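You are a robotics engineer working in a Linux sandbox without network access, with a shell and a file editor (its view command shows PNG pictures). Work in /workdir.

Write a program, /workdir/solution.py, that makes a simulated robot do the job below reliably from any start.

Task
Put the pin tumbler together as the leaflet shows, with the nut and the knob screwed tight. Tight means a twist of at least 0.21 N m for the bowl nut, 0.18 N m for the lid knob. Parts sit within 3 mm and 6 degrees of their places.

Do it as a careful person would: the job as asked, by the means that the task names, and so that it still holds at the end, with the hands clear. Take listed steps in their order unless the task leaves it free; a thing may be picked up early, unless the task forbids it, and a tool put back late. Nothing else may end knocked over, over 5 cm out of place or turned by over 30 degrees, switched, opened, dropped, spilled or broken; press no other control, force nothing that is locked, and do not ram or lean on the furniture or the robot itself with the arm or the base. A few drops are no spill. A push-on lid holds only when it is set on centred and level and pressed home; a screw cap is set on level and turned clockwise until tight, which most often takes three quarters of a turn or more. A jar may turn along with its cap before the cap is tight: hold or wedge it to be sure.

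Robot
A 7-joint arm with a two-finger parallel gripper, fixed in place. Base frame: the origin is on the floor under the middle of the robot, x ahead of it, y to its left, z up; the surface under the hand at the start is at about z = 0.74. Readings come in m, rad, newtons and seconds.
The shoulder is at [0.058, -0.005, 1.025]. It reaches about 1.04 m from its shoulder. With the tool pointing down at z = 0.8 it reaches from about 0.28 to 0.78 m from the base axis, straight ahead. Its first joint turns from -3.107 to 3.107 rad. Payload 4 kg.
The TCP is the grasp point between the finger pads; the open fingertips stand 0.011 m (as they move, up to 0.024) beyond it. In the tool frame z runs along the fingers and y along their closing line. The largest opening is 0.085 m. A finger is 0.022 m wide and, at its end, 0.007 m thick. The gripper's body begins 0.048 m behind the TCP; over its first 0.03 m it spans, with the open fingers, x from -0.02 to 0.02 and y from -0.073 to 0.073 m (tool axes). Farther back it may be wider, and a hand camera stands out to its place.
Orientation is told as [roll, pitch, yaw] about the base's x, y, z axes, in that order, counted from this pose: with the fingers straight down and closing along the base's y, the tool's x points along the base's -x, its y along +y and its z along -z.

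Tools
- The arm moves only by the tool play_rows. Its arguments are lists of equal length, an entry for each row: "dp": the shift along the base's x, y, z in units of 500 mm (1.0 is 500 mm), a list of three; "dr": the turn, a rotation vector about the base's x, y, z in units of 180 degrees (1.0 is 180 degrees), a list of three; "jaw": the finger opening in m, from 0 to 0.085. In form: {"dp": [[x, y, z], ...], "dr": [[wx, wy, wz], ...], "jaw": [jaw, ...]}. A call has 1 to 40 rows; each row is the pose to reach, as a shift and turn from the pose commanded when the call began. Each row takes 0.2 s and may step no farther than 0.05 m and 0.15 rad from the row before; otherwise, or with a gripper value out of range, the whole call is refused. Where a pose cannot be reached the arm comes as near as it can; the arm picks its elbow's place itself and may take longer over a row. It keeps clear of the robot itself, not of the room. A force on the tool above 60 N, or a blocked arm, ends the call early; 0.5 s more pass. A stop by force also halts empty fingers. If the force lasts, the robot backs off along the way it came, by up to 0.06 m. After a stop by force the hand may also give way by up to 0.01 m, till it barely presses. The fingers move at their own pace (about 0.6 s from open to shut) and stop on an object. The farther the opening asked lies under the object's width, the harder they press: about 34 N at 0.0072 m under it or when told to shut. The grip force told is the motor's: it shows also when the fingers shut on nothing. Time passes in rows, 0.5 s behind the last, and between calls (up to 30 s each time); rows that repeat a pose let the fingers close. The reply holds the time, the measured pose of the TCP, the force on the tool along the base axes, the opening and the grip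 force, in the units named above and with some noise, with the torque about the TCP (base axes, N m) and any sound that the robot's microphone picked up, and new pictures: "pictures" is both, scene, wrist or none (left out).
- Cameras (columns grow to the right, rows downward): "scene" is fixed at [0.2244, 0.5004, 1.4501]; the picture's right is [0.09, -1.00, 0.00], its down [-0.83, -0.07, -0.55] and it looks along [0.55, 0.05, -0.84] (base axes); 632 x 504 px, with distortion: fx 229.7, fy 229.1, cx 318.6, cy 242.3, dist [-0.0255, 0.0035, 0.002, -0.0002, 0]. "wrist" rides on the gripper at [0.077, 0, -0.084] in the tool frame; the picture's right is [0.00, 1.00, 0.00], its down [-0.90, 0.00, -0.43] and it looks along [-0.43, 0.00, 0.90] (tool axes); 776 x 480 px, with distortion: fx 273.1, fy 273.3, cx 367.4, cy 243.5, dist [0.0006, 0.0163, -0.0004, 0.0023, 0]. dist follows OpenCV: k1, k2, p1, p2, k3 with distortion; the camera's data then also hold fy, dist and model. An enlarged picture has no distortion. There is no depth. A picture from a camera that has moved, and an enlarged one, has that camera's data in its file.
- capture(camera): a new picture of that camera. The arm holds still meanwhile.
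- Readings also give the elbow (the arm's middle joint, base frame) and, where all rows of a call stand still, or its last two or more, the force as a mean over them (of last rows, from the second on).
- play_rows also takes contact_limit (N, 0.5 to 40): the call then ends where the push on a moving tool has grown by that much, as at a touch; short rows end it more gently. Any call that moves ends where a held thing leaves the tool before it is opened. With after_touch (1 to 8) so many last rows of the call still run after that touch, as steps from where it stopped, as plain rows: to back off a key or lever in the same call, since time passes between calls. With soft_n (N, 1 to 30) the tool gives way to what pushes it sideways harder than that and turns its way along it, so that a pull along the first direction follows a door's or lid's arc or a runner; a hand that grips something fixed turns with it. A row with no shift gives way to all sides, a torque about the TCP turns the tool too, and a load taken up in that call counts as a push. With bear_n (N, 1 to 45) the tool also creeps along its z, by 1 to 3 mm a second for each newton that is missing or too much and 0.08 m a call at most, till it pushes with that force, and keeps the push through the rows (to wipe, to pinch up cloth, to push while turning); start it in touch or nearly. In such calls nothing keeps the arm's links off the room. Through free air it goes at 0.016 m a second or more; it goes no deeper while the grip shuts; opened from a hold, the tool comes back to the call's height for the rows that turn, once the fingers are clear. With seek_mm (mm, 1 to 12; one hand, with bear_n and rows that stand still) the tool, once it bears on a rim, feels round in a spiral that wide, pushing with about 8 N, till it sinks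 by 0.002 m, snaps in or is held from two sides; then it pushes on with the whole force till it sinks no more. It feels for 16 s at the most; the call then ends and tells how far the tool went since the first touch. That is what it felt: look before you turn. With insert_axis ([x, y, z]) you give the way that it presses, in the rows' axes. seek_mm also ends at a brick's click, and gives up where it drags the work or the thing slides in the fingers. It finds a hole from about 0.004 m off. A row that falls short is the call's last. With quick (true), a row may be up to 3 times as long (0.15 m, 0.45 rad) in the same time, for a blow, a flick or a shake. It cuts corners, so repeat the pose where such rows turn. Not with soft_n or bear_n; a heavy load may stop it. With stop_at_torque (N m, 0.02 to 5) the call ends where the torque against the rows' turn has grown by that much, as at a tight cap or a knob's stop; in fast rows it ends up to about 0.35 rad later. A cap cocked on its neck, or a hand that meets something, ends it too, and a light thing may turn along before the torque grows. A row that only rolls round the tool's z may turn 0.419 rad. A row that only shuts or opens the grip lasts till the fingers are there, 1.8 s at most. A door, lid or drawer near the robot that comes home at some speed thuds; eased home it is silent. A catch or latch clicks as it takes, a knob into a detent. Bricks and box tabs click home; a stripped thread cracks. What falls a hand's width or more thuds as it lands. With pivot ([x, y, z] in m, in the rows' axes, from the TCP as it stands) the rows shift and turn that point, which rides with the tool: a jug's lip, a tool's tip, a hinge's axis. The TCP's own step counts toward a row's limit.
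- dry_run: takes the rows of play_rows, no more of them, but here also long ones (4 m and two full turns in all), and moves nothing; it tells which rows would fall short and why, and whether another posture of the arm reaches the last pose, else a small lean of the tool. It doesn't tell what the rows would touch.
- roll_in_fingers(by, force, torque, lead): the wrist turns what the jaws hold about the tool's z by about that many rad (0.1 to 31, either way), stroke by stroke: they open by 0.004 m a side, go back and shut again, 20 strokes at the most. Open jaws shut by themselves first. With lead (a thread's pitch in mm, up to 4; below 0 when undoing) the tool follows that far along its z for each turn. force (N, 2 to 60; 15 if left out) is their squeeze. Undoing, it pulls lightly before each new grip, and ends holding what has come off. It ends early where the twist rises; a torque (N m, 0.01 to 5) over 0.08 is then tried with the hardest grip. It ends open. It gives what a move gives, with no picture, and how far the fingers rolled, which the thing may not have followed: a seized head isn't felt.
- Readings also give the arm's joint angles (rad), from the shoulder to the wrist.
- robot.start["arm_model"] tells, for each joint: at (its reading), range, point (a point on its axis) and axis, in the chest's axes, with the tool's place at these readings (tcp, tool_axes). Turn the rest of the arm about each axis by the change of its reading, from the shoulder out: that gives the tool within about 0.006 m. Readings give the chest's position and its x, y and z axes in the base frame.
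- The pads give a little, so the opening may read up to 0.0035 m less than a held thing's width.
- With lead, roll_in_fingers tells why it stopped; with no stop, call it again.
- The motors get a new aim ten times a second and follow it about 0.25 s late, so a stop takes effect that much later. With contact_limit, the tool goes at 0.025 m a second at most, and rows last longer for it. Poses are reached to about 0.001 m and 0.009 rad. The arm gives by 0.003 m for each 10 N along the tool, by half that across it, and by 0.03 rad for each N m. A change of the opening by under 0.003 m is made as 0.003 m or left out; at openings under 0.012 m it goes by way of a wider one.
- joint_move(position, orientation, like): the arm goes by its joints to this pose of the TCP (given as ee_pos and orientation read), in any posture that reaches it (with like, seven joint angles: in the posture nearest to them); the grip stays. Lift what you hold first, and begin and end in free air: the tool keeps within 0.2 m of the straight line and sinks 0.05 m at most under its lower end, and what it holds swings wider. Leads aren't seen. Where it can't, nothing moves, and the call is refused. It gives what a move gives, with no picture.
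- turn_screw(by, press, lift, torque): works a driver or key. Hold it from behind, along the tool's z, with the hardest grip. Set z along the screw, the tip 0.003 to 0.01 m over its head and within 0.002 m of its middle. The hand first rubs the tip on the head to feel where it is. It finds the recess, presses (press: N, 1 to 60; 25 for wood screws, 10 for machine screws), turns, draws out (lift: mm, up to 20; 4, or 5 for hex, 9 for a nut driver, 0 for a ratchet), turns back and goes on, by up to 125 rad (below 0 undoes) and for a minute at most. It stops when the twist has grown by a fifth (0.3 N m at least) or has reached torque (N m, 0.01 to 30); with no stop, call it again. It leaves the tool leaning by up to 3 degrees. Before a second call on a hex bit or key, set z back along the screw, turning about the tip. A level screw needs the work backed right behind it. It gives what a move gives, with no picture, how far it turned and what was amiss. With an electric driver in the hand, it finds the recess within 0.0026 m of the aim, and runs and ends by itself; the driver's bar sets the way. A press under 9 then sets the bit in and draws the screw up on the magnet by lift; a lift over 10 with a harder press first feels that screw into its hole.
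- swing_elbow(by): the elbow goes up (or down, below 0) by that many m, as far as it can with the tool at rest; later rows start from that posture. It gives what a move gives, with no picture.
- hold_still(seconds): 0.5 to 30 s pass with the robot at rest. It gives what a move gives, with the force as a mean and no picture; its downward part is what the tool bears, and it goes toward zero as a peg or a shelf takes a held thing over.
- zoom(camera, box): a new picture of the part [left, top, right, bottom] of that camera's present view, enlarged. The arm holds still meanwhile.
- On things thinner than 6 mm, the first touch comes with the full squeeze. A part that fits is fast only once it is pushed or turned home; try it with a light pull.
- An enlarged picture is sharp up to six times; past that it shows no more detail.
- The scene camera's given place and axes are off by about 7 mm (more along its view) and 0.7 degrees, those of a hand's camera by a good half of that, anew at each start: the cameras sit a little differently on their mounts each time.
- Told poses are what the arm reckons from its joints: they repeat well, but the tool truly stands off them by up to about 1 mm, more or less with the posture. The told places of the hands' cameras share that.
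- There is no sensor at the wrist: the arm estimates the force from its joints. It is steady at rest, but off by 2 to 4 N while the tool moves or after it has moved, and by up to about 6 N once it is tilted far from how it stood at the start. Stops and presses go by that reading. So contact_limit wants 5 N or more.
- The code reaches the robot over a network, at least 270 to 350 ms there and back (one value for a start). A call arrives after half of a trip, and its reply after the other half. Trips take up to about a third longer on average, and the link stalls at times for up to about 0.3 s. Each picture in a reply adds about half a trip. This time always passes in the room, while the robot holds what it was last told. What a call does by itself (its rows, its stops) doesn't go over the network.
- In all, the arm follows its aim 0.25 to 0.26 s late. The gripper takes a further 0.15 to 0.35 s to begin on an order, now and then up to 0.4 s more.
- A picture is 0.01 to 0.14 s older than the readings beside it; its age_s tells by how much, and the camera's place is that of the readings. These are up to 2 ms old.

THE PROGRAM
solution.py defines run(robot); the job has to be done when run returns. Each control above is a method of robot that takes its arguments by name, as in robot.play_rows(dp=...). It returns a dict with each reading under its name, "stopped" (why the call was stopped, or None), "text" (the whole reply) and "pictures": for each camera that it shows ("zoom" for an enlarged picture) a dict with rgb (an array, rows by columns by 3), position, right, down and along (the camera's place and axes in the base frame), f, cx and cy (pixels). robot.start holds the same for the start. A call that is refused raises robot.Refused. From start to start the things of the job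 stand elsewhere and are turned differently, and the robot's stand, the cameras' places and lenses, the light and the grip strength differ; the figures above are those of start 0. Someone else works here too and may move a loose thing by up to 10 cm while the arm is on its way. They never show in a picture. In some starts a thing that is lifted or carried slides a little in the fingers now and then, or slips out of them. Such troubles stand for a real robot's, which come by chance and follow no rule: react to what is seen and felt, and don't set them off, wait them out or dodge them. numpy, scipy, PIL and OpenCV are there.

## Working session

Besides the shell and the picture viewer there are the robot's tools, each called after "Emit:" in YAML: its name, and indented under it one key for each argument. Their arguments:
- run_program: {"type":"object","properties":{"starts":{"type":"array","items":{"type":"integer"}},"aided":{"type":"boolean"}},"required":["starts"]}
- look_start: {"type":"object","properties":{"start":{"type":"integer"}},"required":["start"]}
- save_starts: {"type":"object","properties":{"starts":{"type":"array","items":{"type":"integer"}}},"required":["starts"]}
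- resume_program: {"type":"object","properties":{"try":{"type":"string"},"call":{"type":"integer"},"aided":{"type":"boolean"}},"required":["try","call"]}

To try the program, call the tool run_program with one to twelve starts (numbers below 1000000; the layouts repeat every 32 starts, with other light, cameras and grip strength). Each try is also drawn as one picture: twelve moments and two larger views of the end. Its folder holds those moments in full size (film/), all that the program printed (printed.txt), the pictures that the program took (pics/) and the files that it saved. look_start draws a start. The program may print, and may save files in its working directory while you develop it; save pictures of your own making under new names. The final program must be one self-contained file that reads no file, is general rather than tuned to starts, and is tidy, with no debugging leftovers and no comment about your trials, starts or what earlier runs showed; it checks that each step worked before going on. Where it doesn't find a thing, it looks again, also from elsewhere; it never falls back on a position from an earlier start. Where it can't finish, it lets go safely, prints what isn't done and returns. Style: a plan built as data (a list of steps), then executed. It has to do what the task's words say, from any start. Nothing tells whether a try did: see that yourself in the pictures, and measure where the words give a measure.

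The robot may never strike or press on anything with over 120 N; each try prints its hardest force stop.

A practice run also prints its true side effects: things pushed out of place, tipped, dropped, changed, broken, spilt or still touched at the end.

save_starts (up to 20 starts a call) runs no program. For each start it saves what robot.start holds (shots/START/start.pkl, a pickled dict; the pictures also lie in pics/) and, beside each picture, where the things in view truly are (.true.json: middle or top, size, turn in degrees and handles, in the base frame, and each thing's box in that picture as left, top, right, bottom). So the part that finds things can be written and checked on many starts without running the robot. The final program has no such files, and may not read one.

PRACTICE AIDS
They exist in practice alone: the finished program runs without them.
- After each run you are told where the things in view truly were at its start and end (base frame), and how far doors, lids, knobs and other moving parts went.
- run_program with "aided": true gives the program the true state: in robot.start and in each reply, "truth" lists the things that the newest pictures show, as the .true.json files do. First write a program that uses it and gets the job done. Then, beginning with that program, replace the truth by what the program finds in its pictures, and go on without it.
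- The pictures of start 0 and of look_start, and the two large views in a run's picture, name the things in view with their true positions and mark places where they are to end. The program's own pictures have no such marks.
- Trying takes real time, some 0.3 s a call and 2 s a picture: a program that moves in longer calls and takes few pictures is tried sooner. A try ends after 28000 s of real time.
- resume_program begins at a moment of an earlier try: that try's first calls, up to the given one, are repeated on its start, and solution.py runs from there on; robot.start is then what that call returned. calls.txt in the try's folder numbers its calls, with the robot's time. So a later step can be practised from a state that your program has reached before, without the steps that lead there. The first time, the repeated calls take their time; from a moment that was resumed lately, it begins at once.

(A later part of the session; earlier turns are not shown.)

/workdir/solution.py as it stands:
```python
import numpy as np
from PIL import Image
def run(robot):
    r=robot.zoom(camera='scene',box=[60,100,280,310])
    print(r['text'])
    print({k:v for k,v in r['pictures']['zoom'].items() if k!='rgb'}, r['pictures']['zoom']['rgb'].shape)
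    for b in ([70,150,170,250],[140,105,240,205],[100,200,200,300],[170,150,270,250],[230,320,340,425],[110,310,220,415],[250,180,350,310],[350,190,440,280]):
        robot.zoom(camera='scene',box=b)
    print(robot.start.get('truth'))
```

View /workdir/pics/a.png

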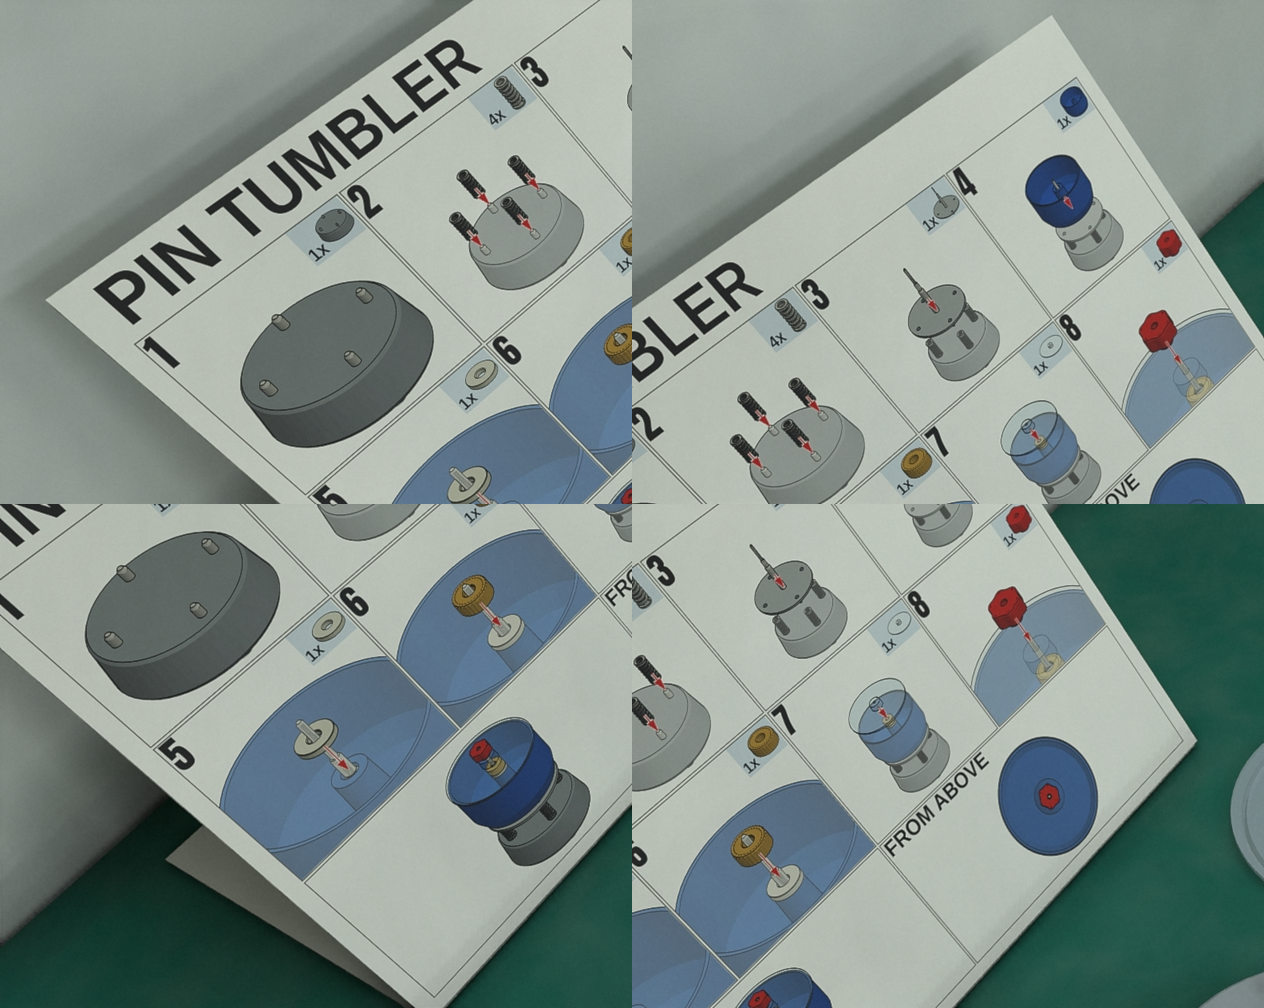

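View /workdir/pics/b.png

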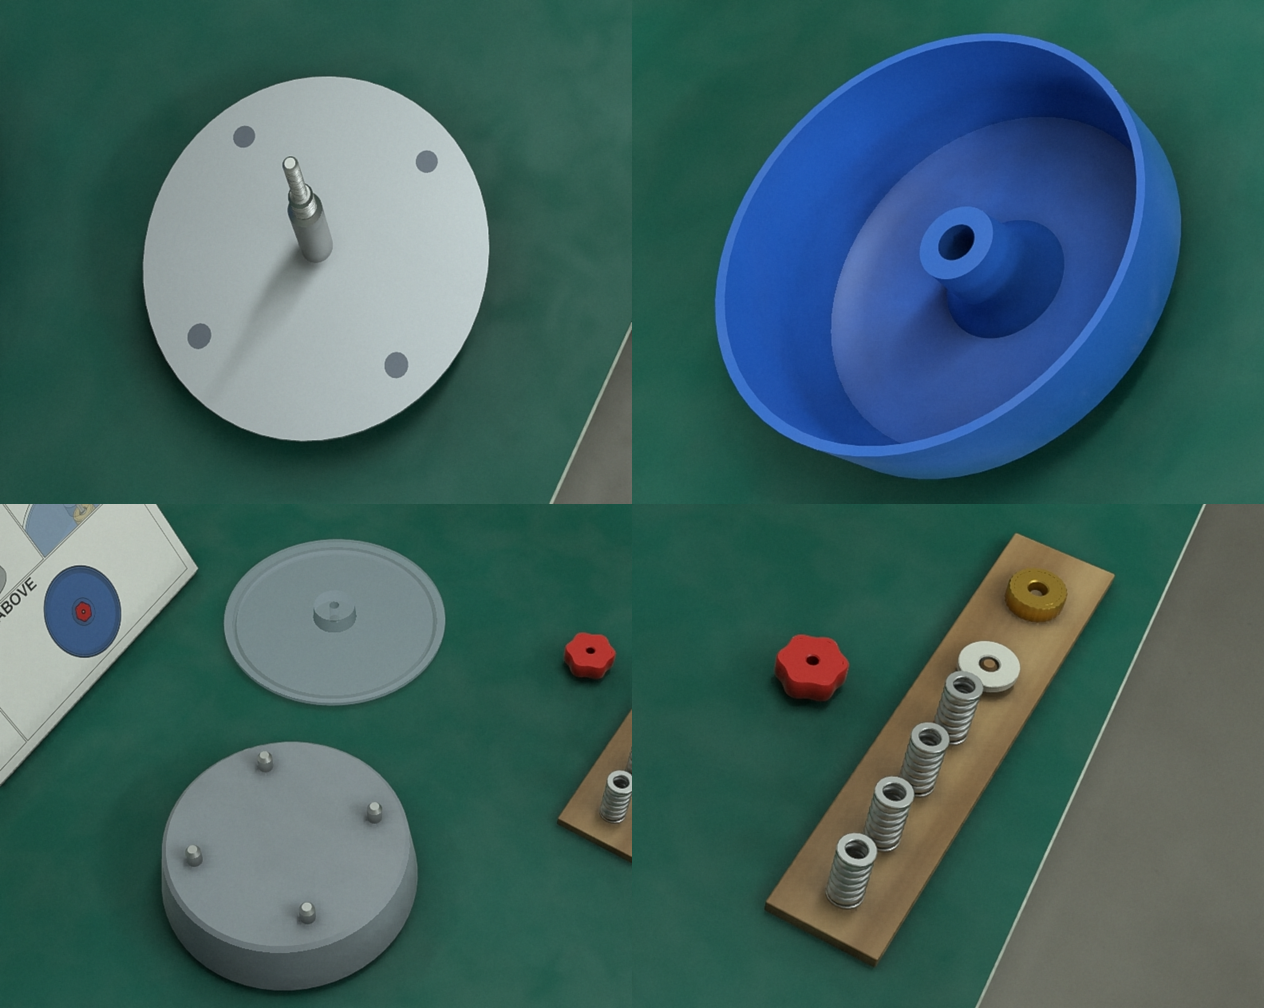

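```bash
cd /workdir; python3 -c "
import json,pickle
import numpy as np
for s in range(16):
    d=pickle.load(open(f'shots/{s}/start.pkl','rb'))
    T={}
    for c in ('scene','wrist'):
        for x in json.load(open(f'shots/{s}/pics/000_{c}.true.json'))['things']:
            T[x['name']]=x
    def f(n):
        if n not in T: return '   -   '
        c=T[n]['centre']; return '%s(%.2f,%.2f r%.2f)'%(n.split()[-1],c[0],c[1],np.hypot(c[0]-.06,c[1]))
    print(s,*[f(n) for n in ('tumbler base','motor deck','tumbler bowl','tumbler lid','lid knob','bowl nut')], np.round(d['pictures']['scene']['position'],2),np.round(d['joint angles'],1), d['arm_model']['point'][0])
"
mkdir -p dev; cat > dev/lib0.py <<'EOF'
import numpy as np
from scipy.spatial.transform import Rotation as Rot
R0=np.diag([-1.,1.,-1.])
def rot_of(o): return Rot.from_euler('xyz',o).as_matrix()@R0
def ori_of(R): return Rot.from_matrix(R@R0).as_euler('xyz')
def tool(yaw,tilt=0.,az=0.):
    """yaw about z; then tip leans toward azimuth az by tilt"""
    R=Rot.from_rotvec([0,0,yaw]).as_matrix()@R0
    ax=np.array([np.sin(az),-np.cos(az),0])
    return Rot.from_rotvec(ax*tilt).as_matrix()@R
class Arm:
    def __init__(s,robot):
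        s.r=robot; s.jaw=0.085; s.take(robot.start); s.cp=s.p.copy(); s.cR=s.R.copy()
    def take(s,r):
        s.last=r
        if 'ee_pos' in r:
            s.p=np.array(r['ee_pos']); s.R=rot_of(r['orientation']); s.q=np.array(r['joint angles'])
        return r
    def move(s,p,R=None,jaw=None,step=0.04,rstep=0.13,hold=0,**kw):
        p=np.array(p,float); R=s.cR if R is None else R
        if jaw is not None: s.jaw=jaw
        d=p-s.cp; w=Rot.from_matrix(R@s.cR.T).as_rotvec()
        n=max(1,int(np.ceil(max(np.linalg.norm(d)/step,np.linalg.norm(w)/rstep))))
        f=list(np.arange(1,n+1)/n)+[1.]*hold
        assert len(f)<=40
        r=s.take(s.r.play_rows(dp=[(d*k/.5).tolist() for k in f],dr=[(w*k/np.pi).tolist() for k in f],jaw=[s.jaw]*len(f),**kw))
        if r['stopped']: s.cp=s.p.copy(); s.cR=s.R.copy()
        else: s.cp=p; s.cR=R
        return r
    def jmove(s,p,R,like=None):
        kw={} if like is None else {'like':list(map(float,like))}
        r=s.take(s.r.joint_move(position=list(map(float,p)),orientation=ori_of(R).tolist(),**kw))
        s.cp=np.array(p,float); s.cR=R
        return r
    def brief(s,tag=''):
        r=s.last
        print(tag,'t',r.get('time_s'),'p',r.get('ee_pos'),'o',r.get('orientation'),'F',r.get('wrist_force'),'T',r.get('torque'),'open',r.get('opening'),r.get('grip_force'),'q',r.get('joint angles'),'stop',r.get('stopped'))
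EOF
cat > dev/e1.py <<'EOF'
def run(robot):
    a=Arm(robot)
    def look(p,R,like=None,zoom=None):
        try:
            r=a.jmove(p,R,like); print(r['text'])
        except robot.Refused as e:
            print('refused',e); return
        robot.capture(camera='wrist')
        for b in zoom or []: robot.zoom(camera='wrist',box=b)
    az=0.7
    look([0.45,0.32,1.1],tool(az-np.pi),[az,0.4,0,1.4,0,1.3,0])
    look([0.45,0.32,1.05],tool(az-np.pi,1.3,az),[az,0.4,0,1.4,0,1.3,0],zoom=[[200,60,560,300]])
    print(robot.capture(camera='scene')['text'])
    # deck side view
    deck=np.array([0.26,0.455])
    look([0.26,0.455,0.96],tool(1.1-np.pi),[1.1,0.4,0,1.4,0,1.3,0],zoom=[[250,150,490,330]])
    robot.capture(camera='scene')
    look([0.544,0.375,0.90],tool(0.6-np.pi),[0.6,0.4,0,1.4,0,1.3,0],zoom=[[250,150,490,330]])
    robot.capture(camera='scene')
    look([0.53,0.18,0.86],tool(0.3-np.pi),[0.3,0.4,0,1.4,0,1.3,0],zoom=[[250,150,490,330]])
    look([0.62,0.10,0.83],tool(0.3-np.pi),[0.3,0.4,0,1.4,0,1.3,0],zoom=[[250,150,490,330]])
    look([0.705,0.235,0.85],tool(0.3-np.pi),[0.3,0.4,0,1.4,0,1.3,0],zoom=[[250,150,490,330]])
    look([0.757,0.022,0.82],tool(0.0-np.pi),[0.0,0.4,0,1.4,0,1.3,0],zoom=[[250,150,490,330]])
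EOF
cat dev/lib0.py dev/e1.py > solution.py
```

```text
0 base(0.54,0.38 r0.61) deck(0.26,0.46 r0.50) bowl(0.42,0.66 r0.75) lid(0.70,0.23 r0.69) knob(0.76,0.02 r0.70) nut(0.64,0.08 r0.59) [0.22 0.5  1.45] [-0.4  0.4 -1.1  1.6  0.4  1.4  2.4] [0.06, 0.0, -0.1284]
1    -    deck(0.24,0.52 r0.55) bowl(0.32,0.74 r0.79) lid(0.69,0.36 r0.72) knob(0.59,0.18 r0.56) nut(0.61,0.04 r0.55) [0.05 0.5  1.45] [ 2.1 -0.8  1.4  1.5  0.8  1.8  2.5] [0.06, 0.0, -0.1284]
2    -    deck(0.20,0.48 r0.50) bowl(0.30,0.70 r0.75) lid(0.69,0.22 r0.66) knob(0.83,0.07 r0.77) nut(0.58,0.03 r0.52) [0.05 0.65 1.45] [-0.6  0.6 -1.2  1.4  0.5  1.5  2.6] [0.06, 0.0, -0.1284]
3 base(0.44,0.41 r0.56) deck(0.15,0.52 r0.53) bowl(0.35,0.78 r0.83) lid(0.64,0.25 r0.63) knob(0.77,0.09 r0.72) nut(0.57,0.07 r0.51) [0.22 0.65 1.45] [ 1.4  0.3 -0.   1.5  0.   1.3  1.7] [0.06, 0.0, -0.1284]
4    -    deck(0.31,0.41 r0.48) bowl(0.37,0.68 r0.74) lid(0.72,0.18 r0.68) knob(0.85,0.08 r0.79) nut(0.70,-0.02 r0.64) [0.06 0.5  1.45] [ 0.3  0.4  0.6  1.4 -0.2  1.4 -2.9] [0.06, 0.0, -0.1284]
5 base(0.51,0.41 r0.61) deck(0.26,0.48 r0.52) bowl(0.40,0.77 r0.84) lid(0.70,0.27 r0.69) knob(0.72,0.09 r0.66) nut(0.59,0.09 r0.54) [ 0.4  -0.49  1.45] [-0.1  0.6 -0.7  1.4  0.3  1.3  2.5] [0.06, 0.0, -0.1284]
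6 base(0.54,0.45 r0.66) deck(0.26,0.46 r0.50) bowl(0.39,0.63 r0.71) lid(0.73,0.32 r0.75) knob(0.88,0.18 r0.84) nut(0.69,0.04 r0.63) [ 0.4  -0.49  1.45] [ 0.9  0.3 -0.1  1.4  0.   1.4  2.2] [0.06, 0.0, -0.1284]
7 base(0.58,0.34 r0.62) deck(0.32,0.40 r0.48) bowl(0.44,0.56 r0.67) lid(0.79,0.19 r0.75) knob(0.92,0.06 r0.86) nut(0.69,-0.05 r0.63) [ 0.22 -0.49  1.29] [ 0.9  0.3 -0.   1.6  0.   1.2  2.2] [0.06, 0.0, -0.1284]
8    -    deck(0.28,0.46 r0.51) bowl(0.44,0.64 r0.74) lid(0.78,0.29 r0.77) knob(0.87,0.10 r0.82) nut(0.67,0.10 r0.62) [0.22 0.65 1.45] [-0.   0.2  0.4  1.5 -0.1  1.4 -2.7] [0.06, 0.0, -0.1284]
9 base(0.58,0.41 r0.66) deck(0.33,0.43 r0.51) bowl(0.39,0.67 r0.75) lid(0.82,0.28 r0.81) knob(0.80,0.02 r0.74) nut(0.70,0.02 r0.64) [ 0.22 -0.49  1.45] [ 0.5  0.5 -0.2  1.3  0.1  1.4  2.4] [0.06, 0.0, -0.1284]
10    -    deck(0.22,0.40 r0.43) bowl(0.33,0.59 r0.65) lid(0.69,0.20 r0.67) knob(0.81,0.03 r0.75) nut(0.65,0.01 r0.59) [0.22 0.5  1.29] [ 2.1 -0.8  1.4  1.7  0.7  1.6  2.4] [0.06, 0.0, -0.1284]
11 base(0.51,0.34 r0.56) deck(0.28,0.37 r0.43) bowl(0.32,0.63 r0.68) lid(0.66,0.18 r0.62) knob(0.73,-0.02 r0.67) nut(0.65,-0.08 r0.60) [0.06 0.5  1.45] [ 0.5  0.2 -0.2  1.4  0.   1.5  2.5] [0.06, 0.0, -0.1284]
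12 base(0.61,0.38 r0.67) deck(0.31,0.47 r0.53) bowl(0.49,0.62 r0.75) lid(0.83,0.28 r0.82) knob(0.84,0.07 r0.79) nut(0.70,0.09 r0.65) [0.22 0.65 1.45] [ 0.3  0.5 -0.5  1.3  0.2  1.4  2.4] [0.06, 0.0, -0.1284]
13 base(0.58,0.41 r0.66) deck(0.33,0.50 r0.56) bowl(0.52,0.80 r0.92) lid(0.75,0.26 r0.74) knob(0.82,0.08 r0.77) nut(0.70,0.04 r0.64) [ 0.22 -0.64  1.29] [-0.4  0.6 -1.   1.4  0.5  1.4  2.5] [0.06, 0.0, -0.1284]
14    -    deck(0.28,0.40 r0.46) bowl(0.46,0.57 r0.70) lid(0.74,0.22 r0.72) knob(0.88,0.12 r0.82) nut(0.74,-0.03 r0.68) [0.4  0.65 1.45] [-0.2  0.2  0.5  1.5 -0.1  1.5 -2.4] [0.06, 0.0, -0.1284]
15 base(0.47,0.38 r0.56) deck(0.19,0.41 r0.44) bowl(0.34,0.56 r0.63) lid(0.61,0.23 r0.59) knob(0.71,0.09 r0.66) nut(0.54,0.07 r0.49) [0.05 0.65 1.45] [-0.1  0.4 -0.7  1.6  0.3  1.3  2.5] [0.06, 0.0, -0.1284]
```

Emit:
run_program:
  starts: [0]
  aided: true

```text
start 0: the program ran to its end; ended at 45 s after 26 calls; force stops 0; side effects: none; picture: runs/003_start0/film.png
truly, at the start (base frame, m): coil spring middle [0.471, 0.234, 0.767], turned -43.0 degrees; coil spring middle [0.5, 0.207, 0.767], turned -43.0 degrees; coil spring middle [0.529, 0.179, 0.767], turned -43.0 degrees; coil spring middle [0.559, 0.152, 0.767], turned -43.0 degrees; motor deck middle [0.26, 0.455, 0.815], turned -10.0 degrees; tumbler bowl middle [0.424, 0.661, 0.782], turned -6.0 degrees; thick washer middle [0.592, 0.122, 0.756], turned -43.0 degrees; tumbler lid middle [0.705, 0.235, 0.751], turned -47.0 degrees; bowl nut middle [0.64, 0.077, 0.753], turned -43.0 degrees; lid knob middle [0.757, 0.022, 0.75], turned 5.0 degrees; spring board middle [0.562, 0.149, 0.749], turned -43.0 degrees; tumbler base middle [0.544, 0.375, 0.771], turned -45.0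 degrees
truly, at the end (base frame, m): coil spring middle [0.471, 0.234, 0.767], turned -43.0 degrees; coil spring middle [0.5, 0.207, 0.767], turned -43.0 degrees; coil spring middle [0.529, 0.179, 0.767], turned -43.0 degrees; coil spring middle [0.559, 0.152, 0.767], turned -43.0 degrees; motor deck middle [0.26, 0.455, 0.815], turned -10.0 degrees; tumbler bowl middle [0.424, 0.661, 0.782], turned -6.0 degrees; thick washer middle [0.592, 0.122, 0.756], turned -43.0 degrees; tumbler lid middle [0.705, 0.235, 0.751], turned -47.0 degrees; bowl nut middle [0.64, 0.077, 0.753], turned -43.0 degrees; lid knob middle [0.757, 0.022, 0.75], turned 5.0 degrees; spring board middle [0.562, 0.149, 0.749], turned -43.0 degrees; scrap tray middle [1.054, -0.077, 0.755], turned -42.0 degrees; tumbler base middle [0.544, 0.375, 0.771], turned -45.0 degrees
.12, 0.04]
opening: 0.0851
grip_force: 0.0
joint angles: [-0.276, 0.85, -1.524, 2.527, 2.56, 1.281, -2.117]
elbow: [0.3569, -0.0961, 1.307]
chest position: [-0.0002, -0.0, 1.0248]
chest axes: [[1.0, 0.0, 0.0], [0.0, 1.0, 0.0], [0.0, 0.0, 1.0]]
taken
time_s: 27.0
ee_pos: [0.2599, 0.4548, 0.9598]
orientation: [0.003, 0.002, -2.04]
wrist_force: [0.2, 0.6, 0.7]
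torque: [0.04, -0.27, -0.05]
opening: 0.0851
grip_force: 0.1
joint angles: [1.105, 0.517, -0.082, 1.454, 0.047, 1.171, -0.094]
elbow: [0.158, 0.1831, 1.3909]
chest position: [-0.0002, -0.0, 1.0248]
chest axes: [[1.0, 0.0, 0.0], [0.0, 1.0, 0.0], [0.0, 0.0, 1.0]]
time_s: 30.6
ee_pos: [0.5443, 0.375, 0.8998]
orientation: [0.0, 0.0, -2.545]
wrist_force: [-1.1, 0.0, 1.0]
torque: [-0.03, -0.16, -0.06]
opening: 0.0851
grip_force: 0.0
joint angles: [0.679, 0.84, 0.051, 1.044, -0.04, 1.258, -0.035]
elbow: [0.3071, 0.1919, 1.306]
chest position: [-0.0002, -0.0, 1.0248]
chest axes: [[1.0, -0.0001, 0.0], [0.0001, 1.0, 0.0], [0.0, 0.0, 1.0]]
time_s: 34.5
ee_pos: [0.53, 0.1799, 0.86]
orientation: [-0.004, -0.002, -2.838]
wrist_force: [0.3, 1.5, 1.0]
torque: [-0.15, 0.06, 0.08]
opening: 0.0851
grip_force: 0.0
joint angles: [0.579, 0.661, 0.351, 1.585, -0.267, 0.946, 0.166]
elbow: [0.2811, 0.1369, 1.355]
chest position: [-0.0002, -0.0, 1.0248]
chest axes: [[1.0, -0.0001, 0.0], [0.0001, 1.0, 0.0], [0.0, 0.0, 1.0]]
time_s: 37.4
ee_pos: [0.6203, 0.0997, 0.8299]
orientation: [0.0, 0.0, -2.845]
wrist_force: [0.4, 0.0, -0.1]
torque: [0.11, 0.03, 0.08]
opening: 0.0851
grip_force: 0.1
joint angles: [0.211, 0.815, 0.068, 1.34, -0.059, 0.988, 0.166]
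elbow: [0.361, 0.0591, 1.3129]
chest position: [-0.0002, -0.0, 1.0248]
chest axes: [[1.0, -0.0001, 0.0], [0.0001, 1.0, 0.0], [0.0, 0.0, 1.0]]
time_s: 41.2
ee_pos: [0.7049, 0.2354, 0.8494]
orientation: [0.002, -0.004, -2.839]
wrist_force: [0.7, 1.0, 0.7]
torque: [-0.08, -0.05, 0.07]
opening: 0.0851
grip_force: 0.2
joint angles: [0.426, 1.115, 0.291, 0.63, -0.262, 1.422, 0.047]
elbow: [0.4071, 0.152, 1.2079]
chest position: [-0.0002, -0.0, 1.0248]
chest axes: [[1.0, 0.0, 0.0], [0.0, 1.0, 0.0], [0.0, 0.0, 1.0]]
time_s: 44.1
ee_pos: [0.7571, 0.0218, 0.8198]
orientation: [-0.004, -0.003, -3.138]
wrist_force: [0.5, 0.0, -0.2]
torque: [0.05, 0.08, -0.05]
opening: 0.0851
grip_force: 0.1
joint angles: [0.101, 1.183, 0.302, 0.574, -0.288, 1.412, 0.066]
elbow: [0.4491, 0.0339, 1.1819]
chest position: [-0.0002, -0.0, 1.0248]
chest axes: [[1.0, -0.0002, 0.0], [0.0002, 1.0, 0.0], [0.0, 0.0, 1.0]]
```

```bash
cd /workdir; ls runs/003_start0/pics | grep png; cat > dev/mont.py <<'EOF'
import sys
from PIL import Image
out=sys.argv[1]; cols=int(sys.argv[2]); sc=float(sys.argv[3]); fs=sys.argv[4:]
from PIL import ImageDraw
ims=[Image.open(f).convert('RGB') for f in fs]
ims=[i.resize((int(i.width*sc),int(i.height*sc)),Image.LANCZOS) for i in ims]
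W=max(i.width for i in ims); H=max(i.height for i in ims)
m=Image.new('RGB',(W*cols,H*((len(ims)+cols-1)//cols)))
for k,i in enumerate(ims):
    ImageDraw.Draw(i).text((3,3),fs[k].split('/')[-1],fill=(255,255,0))
    m.paste(i,((k%cols)*W,(k//cols)*H))
m.save(out)
EOF
python3 dev/mont.py pics/a.png 2 1 $(ls runs/003_start0/pics/*.png | sed -n 3,8p); python3 dev/mont.py pics/b.png 2 1 $(ls runs/003_start0/pics/*.png | sed -n 9,14p);  python3 dev/mont.py pics/c.png 2 1 $(ls runs/003_start0/pics/*.png | sed -n 15,20p)
```

```text
000_scene.png
000_wrist.png
003_wrist.png
006_wrist.png
007_zoom.png
008_scene.png
011_wrist.png
012_zoom.png
013_scene.png
015_wrist.png
016_zoom.png
017_scene.png
019_wrist.png
020_zoom.png
023_wrist.png
024_zoom.png
026_wrist.png
027_zoom.png
030_wrist.png
031_zoom.png
```

View /workdir/pics/a.png

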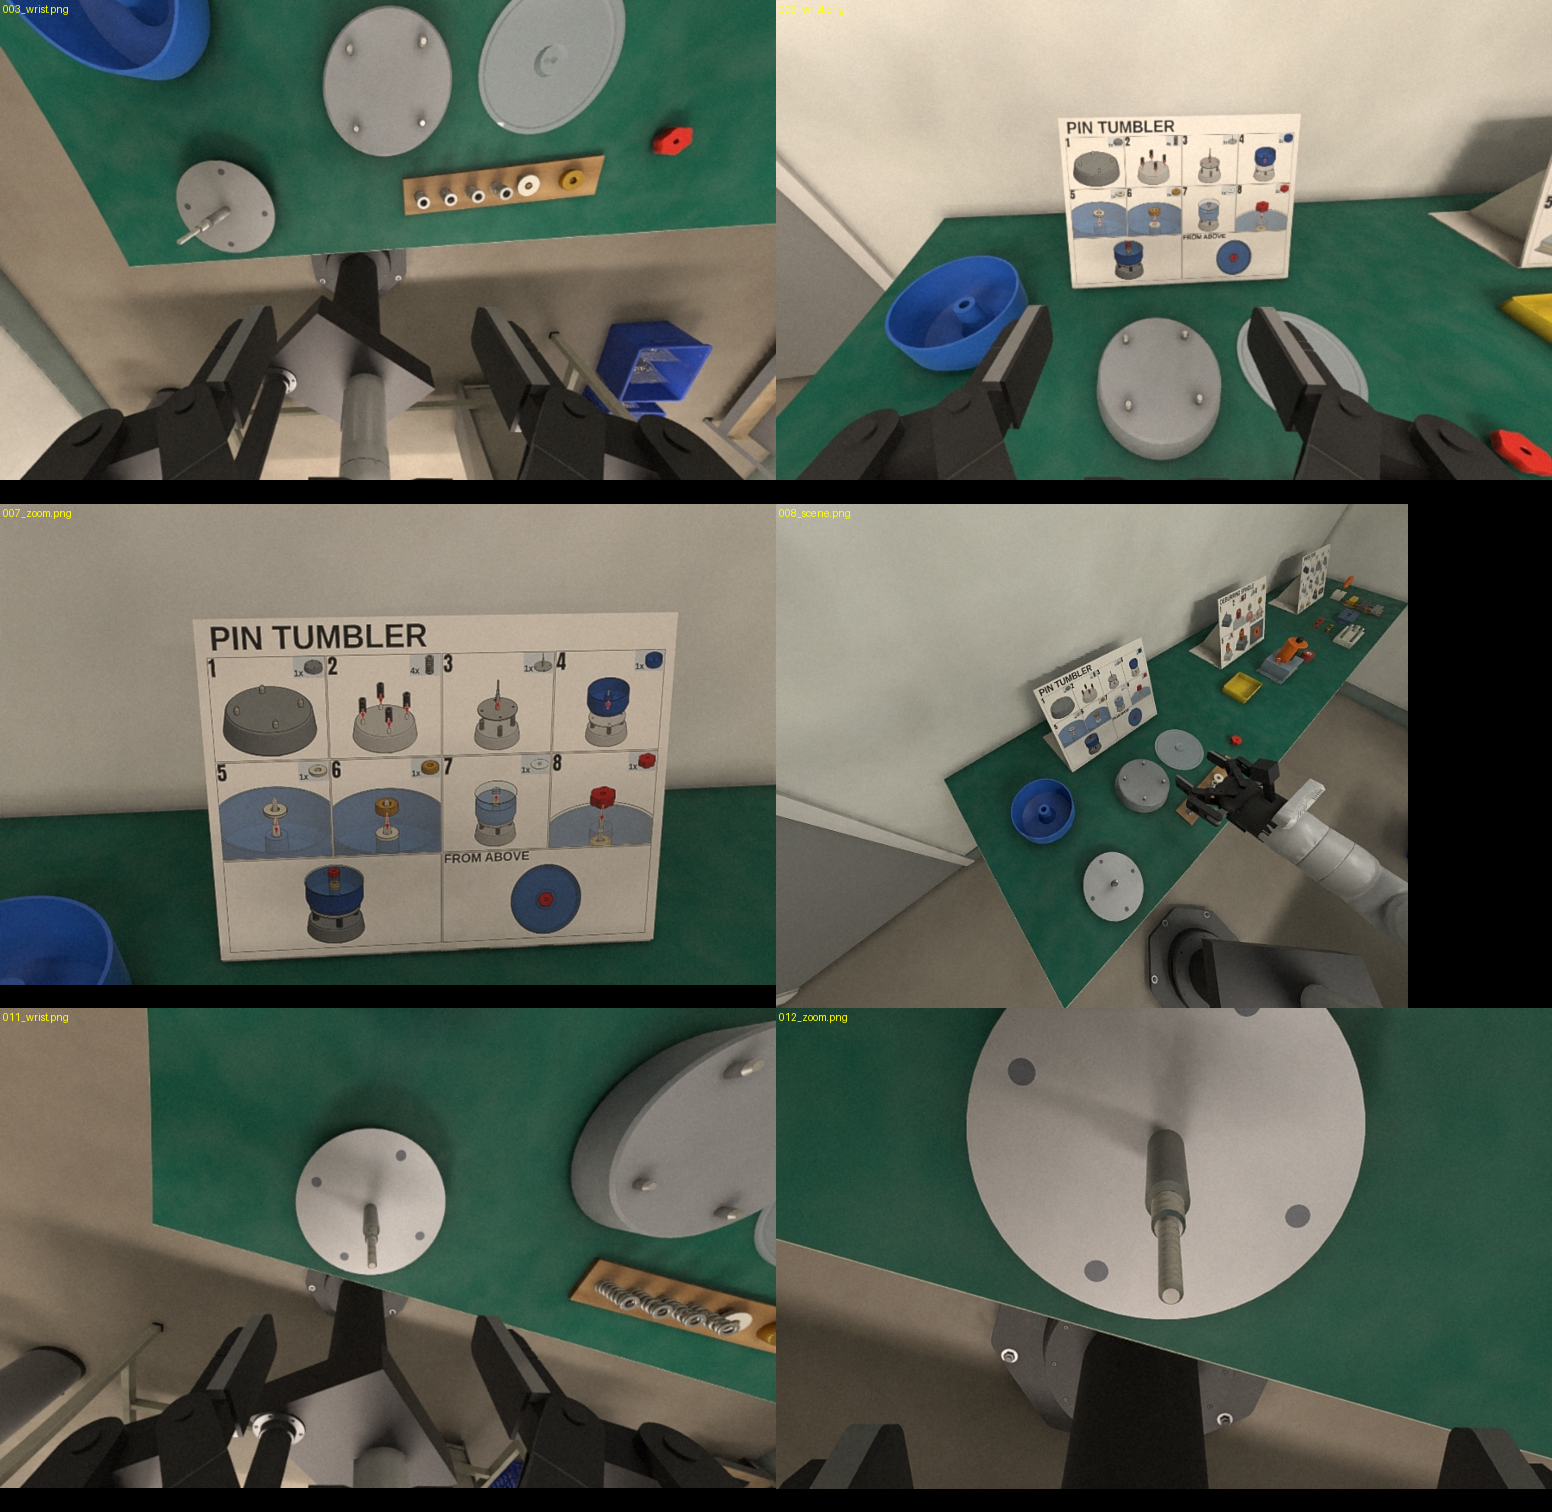

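View /workdir/pics/b.png

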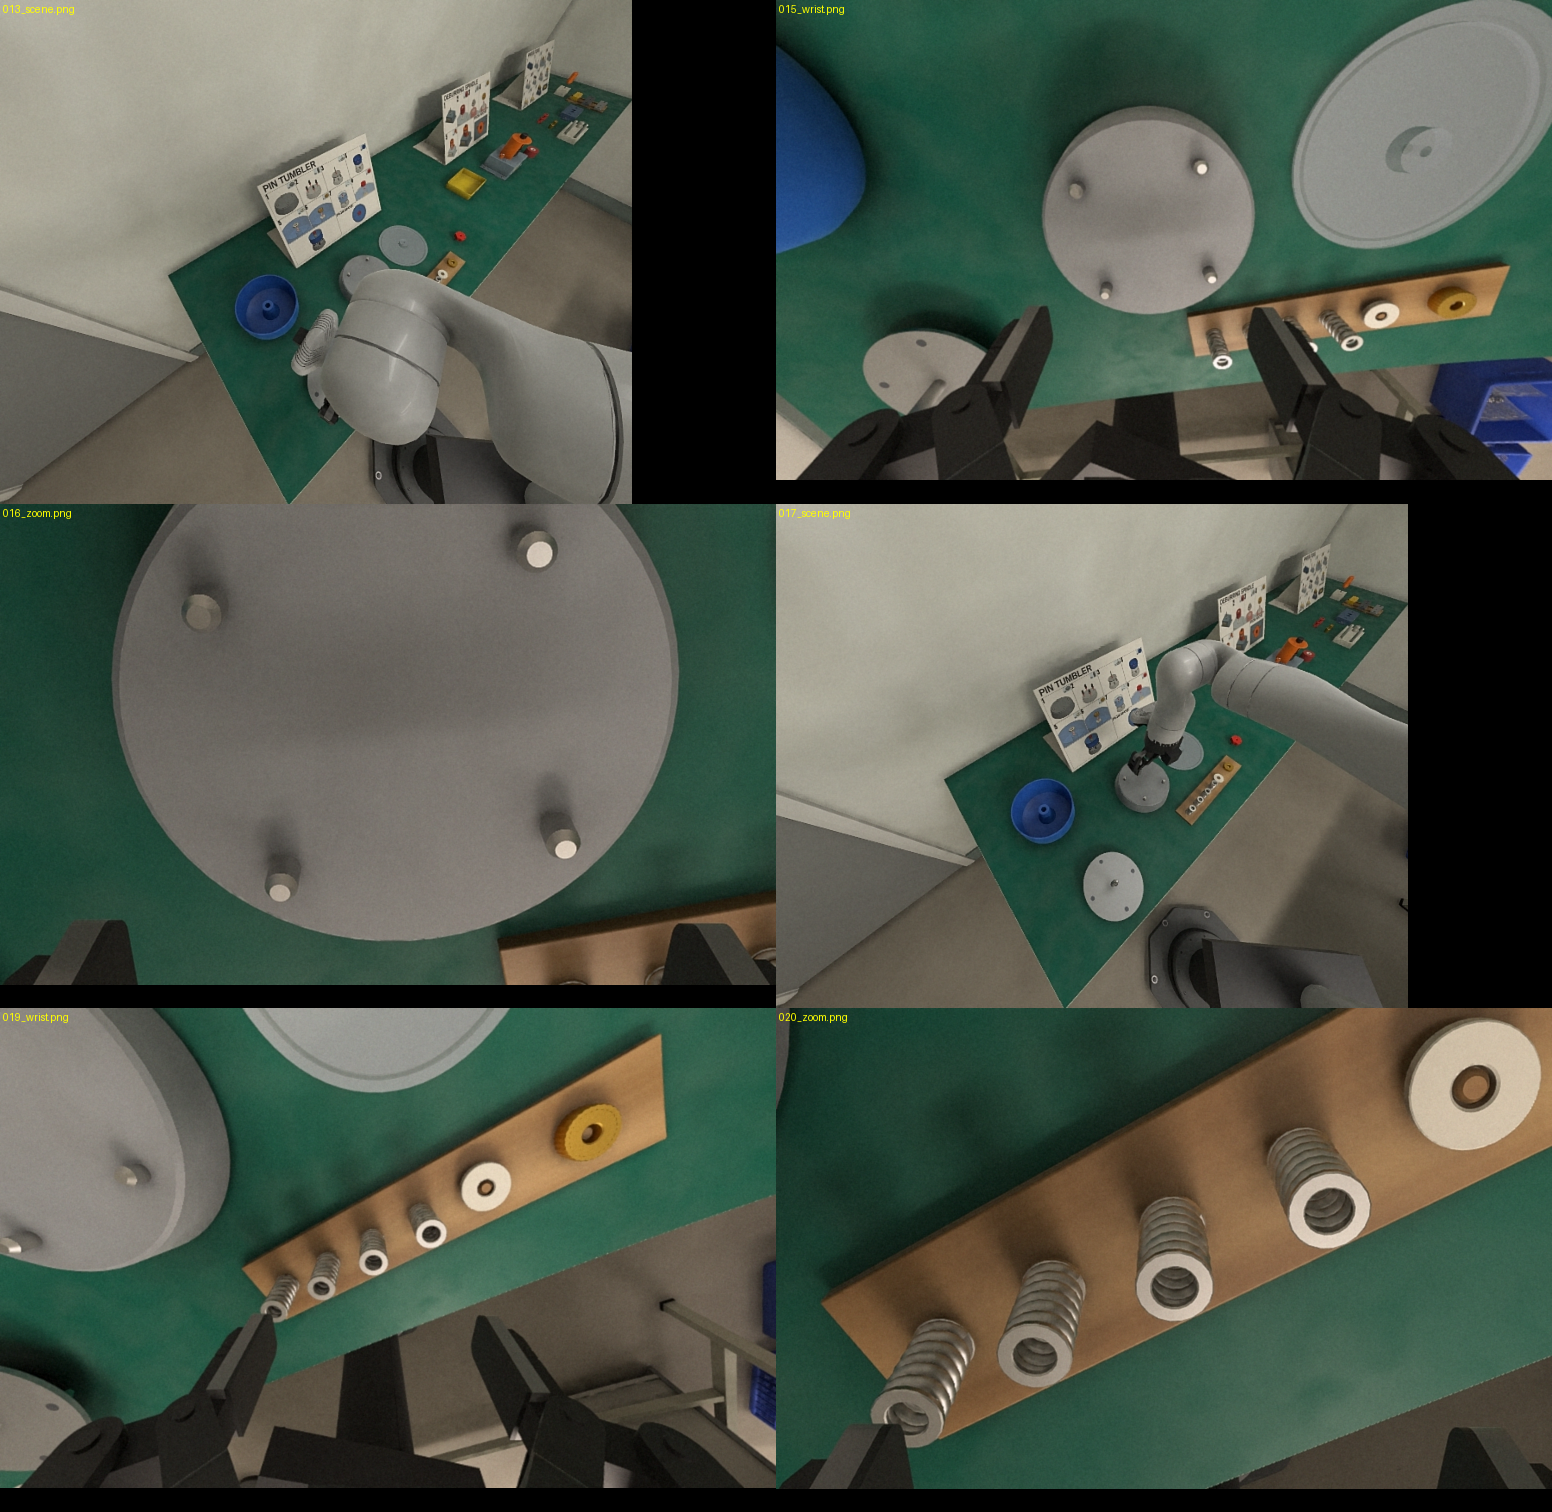

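View /workdir/pics/c.png

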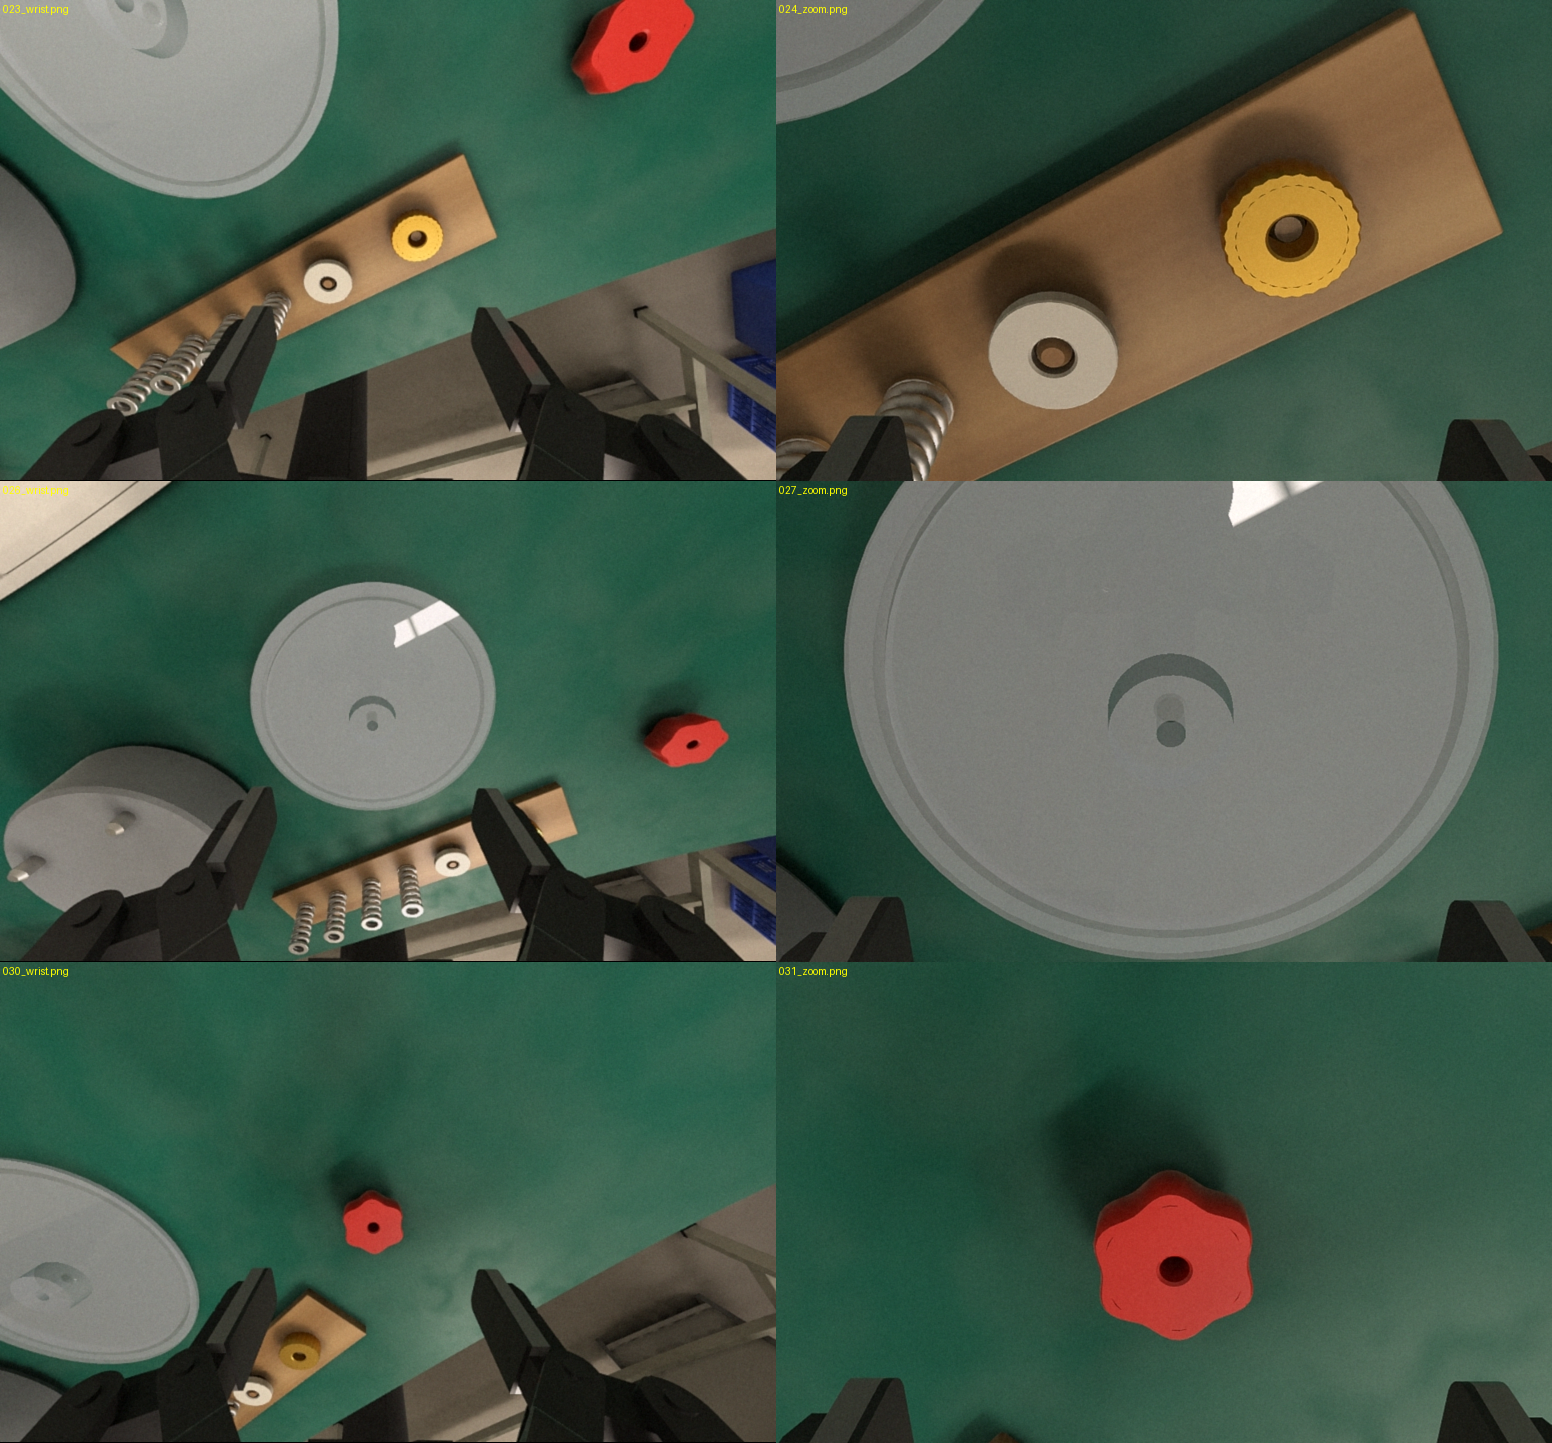

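```bash
cd /workdir; cat > dev/meas.py <<'EOF'
import json,numpy as np,cv2
def cam(f):
    c=json.load(open(f.replace('.png','.json')))
    return c
def ray(c,u,v):
    fy=c.get('fy',c['f'])
    K=np.array([[c['f'],0,c['cx']],[0,fy,c['cy']],[0,0,1]])
    x,y=cv2.undistortPoints(np.array([[[u,v]]],float),K,np.array(c.get('dist',[0,0,0,0,0]),float))[0,0]
    return np.array(c['right'])*x+np.array(c['down'])*y+np.array(c['along'])
def bp(c,u,v,z):
    d=ray(c,u,v); o=np.array(c['position']); return o+d*(z-o[2])/d[2]
EOF
python3 -c "
import sys; sys.path.insert(0,'dev')
from meas import *
np.set_printoptions(precision=4,suppress=True)
c=cam('runs/003_start0/pics/016_zoom.png');print(c)
P=np.array([bp(c,u,v-504,0.803) for u,v in [(201,614),(539,554),(566,849),(280,893)]]);m=P.mean(0);print(P,m)
print(np.linalg.norm(P-m,axis=1),np.degrees(np.arctan2((P-m)[:,1],(P-m)[:,0])))
c=cam('runs/003_start0/pics/011_wrist.png');print(c)
for z in (0.755,0.76,0.765):
  P=np.array([bp(c,u,v-1008,z) for u,v in [(316.5,1182),(401,1155),(420,1236),(344.5,1256)]]);m=P.mean(0);print(P,m)
  print(np.linalg.norm(P-m,axis=1),np.degrees(np.arctan2((P-m)[:,1],(P-m)[:,0])))
  print(np.linalg.norm(bp(c,296,1201-1008,z)-bp(c,445,1201-1008,z)))
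"
sed -n 1,60p runs/003_start0/printed.txt | cut -c1-200; cat runs/003_start0/calls.txt
```

```text
{'position': [0.6069, 0.4183, 0.9848], 'right': [0.5628, -0.8266, 0.0033], 'down': [-0.747, -0.5068, 0.4302], 'along': [-0.3541, -0.2445, -0.9027], 'f': 729.8, 'cx': 382.0, 'cy': 249.6, 'age_s': 0.036}
[[0.5422 0.4289 0.803 ]
 [0.6018 0.3677 0.803 ]
 [0.5403 0.3067 0.803 ]
 [0.4795 0.3683 0.803 ]] [0.5409 0.3679 0.803 ]
[0.061  0.0608 0.0612 0.0615] [ 88.8057  -0.1751 -90.6092 179.6237]
{'position': [0.2944, 0.5232, 1.0446], 'right': [0.8912, -0.4535, 0.0035], 'down': [-0.4108, -0.8039, 0.4302], 'along': [-0.1922, -0.3849, -0.9027], 'f': 273.1, 'cx': 367.4, 'cy': 243.5, 'fy': 273.3, 'dist': [0.0006, 0.0163, -0.0004, 0.0023, 0], 'model': 'radial', 'age_s': 0.043}
[[0.2217 0.4958 0.755 ]
 [0.3114 0.4801 0.755 ]
 [0.2952 0.3898 0.755 ]
 [0.2059 0.4068 0.755 ]] [0.2586 0.4431 0.755 ]
[0.0643 0.0645 0.0647 0.064 ] [ 124.9391   34.9433  -55.5059 -145.3904]
0.1607942445515087
[[0.223  0.4963 0.76  ]
 [0.3111 0.4808 0.76  ]
 [0.2952 0.3921 0.76  ]
 [0.2074 0.4088 0.76  ]] [0.2592 0.4445 0.76  ]
[0.0632 0.0634 0.0635 0.0629] [ 124.9391   34.9433  -55.5059 -145.3904]
0.15801810082651718
[[0.2243 0.4968 0.765 ]
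 [0.3108 0.4815 0.765 ]
 [0.2951 0.3945 0.765 ]
 [0.209  0.4108 0.765 ]] [0.2598 0.4459 0.765 ]
[0.0621 0.0622 0.0624 0.0618] [ 124.9391   34.9433  -55.5059 -145.3904]
0.15524195710152566
time_s: 7.5
ee_pos: [0.4498, 0.32, 1.0997]
orientation: [-0.002, -0.003, -2.44]
wrist_force: [0.4, 0.5, -0.2]
torque: [-0.01, -0.1, -0.01]
opening: 0.0851
grip_force: 0.1
joint angles: [0.796, 0.471, 0.204, 1.073, -0.094, 1.609, 0.086]
elbow: [0.1982, 0.1331, 1.3991]
chest position: [-0.0002, -0.0, 1.0248]
chest axes: [[1.0, 0.0, 0.0], [0.0, 1.0, 0.0], [0.0, 0.0, 1.0]]
time_s: 17.1
ee_pos: [0.4509, 0.3209, 1.0512]
orientation: [0.007, 1.293, -2.44]
wrist_force: [2.9, 2.1, -0.1]
torque: [-0.16, -0.12, 0.04]
opening: 0.0851
grip_force: 0.0
joint angles: [-0.276, 0.85, -1.524, 2.527, 2.56, 1.281, -2.117]
elbow: [0.3569, -0.0961, 1.307]
chest position: [-0.0002, -0.0, 1.0248]
chest axes: [[1.0, 0.0, 0.0], [0.0, 1.0, 0.0], [0.0, 0.0, 1.0]]
taken
time_s: 27.0
ee_pos: [0.2599, 0.4548, 0.9598]
orientation: [0.003, 0.002, -2.04]
wrist_force: [0.2, 0.6, 0.7]
torque: [0.04, -0.27, -0.05]
opening: 0.0851
grip_force: 0.1
joint angles: [1.105, 0.517, -0.082, 1.454, 0.047, 1.171, -0.094]
elbow: [0.158, 0.1831, 1.3909]
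chest position: [-0.0002, -0.0, 1.0248]
chest axes: [[1.0, 0.0, 0.0], [0.0, 1.0, 0.0], [0.0, 0.0, 1.0]]
time_s: 30.6
ee_pos: [0.5443, 0.375, 0.8998]
orientation: [0.0, 0.0, -2.545]
wrist_force: [-1.1, 0.0, 1.0]
torque: [-0.03, -0.16, -0.06]
opening: 0.0851
grip_force: 0.0
joint angles: [0.679, 0.84, 0.051, 1.044, -0.04, 1.258, -0.035]
elbow: [0.3071, 0.1919, 1.306]
chest position: [-0.0002, -0.0, 1.0248]
chest axes: [[1.0, -0.0001, 0.0], [0.0001, 1.0, 0.0], [0.0, 0.0, 1.0]]
time_s: 34.5
ee_pos: [0.53, 0.1799, 0.86]
orientation: [-0.004, -0.002, -2.838]
wrist_force: [0.3, 1.5, 1.0]
torque: [-0.15, 0.06, 0.08]
opening: 0.0851
grip_force: 0.0
joint angles: [0.579, 0.661, 0.351, 1.585, -0.267, 0.946, 0.166]
elbow: [0.2811, 0.1369, 1.355]
chest position: [-0.0002, -0.0, 1.0248]
chest axes: [[1.0, -0.0001, 0.0], [0.0001, 1.0, 0.0], [0.0, 0.0, 1.0]]
time_s: 37.4
ee_pos: [0.6203, 0.0997, 0.8299]
orientation: [0.0, 0.0, -2.845]
wrist_force: [0.4, 0.0, -0.1]
1 7.5 s joint_move
2 7.9 s capture
3 17.1 s joint_move
4 17.5 s capture
5 18.0 s zoom
6 18.5 s capture
7 27.0 s joint_move
8 27.3 s capture
9 27.8 s zoom
10 28.3 s capture
11 30.6 s joint_move
12 30.9 s capture
13 31.4 s zoom
14 31.9 s capture
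15 34.5 s joint_move
16 34.8 s capture
17 35.3 s zoom
18 37.4 s joint_move
19 37.8 s capture
20 38.3 s zoom
21 41.2 s joint_move
22 41.6 s capture
23 42.1 s zoom
24 44.1 s joint_move
25 44.4 s capture
26 44.9 s zoom
```

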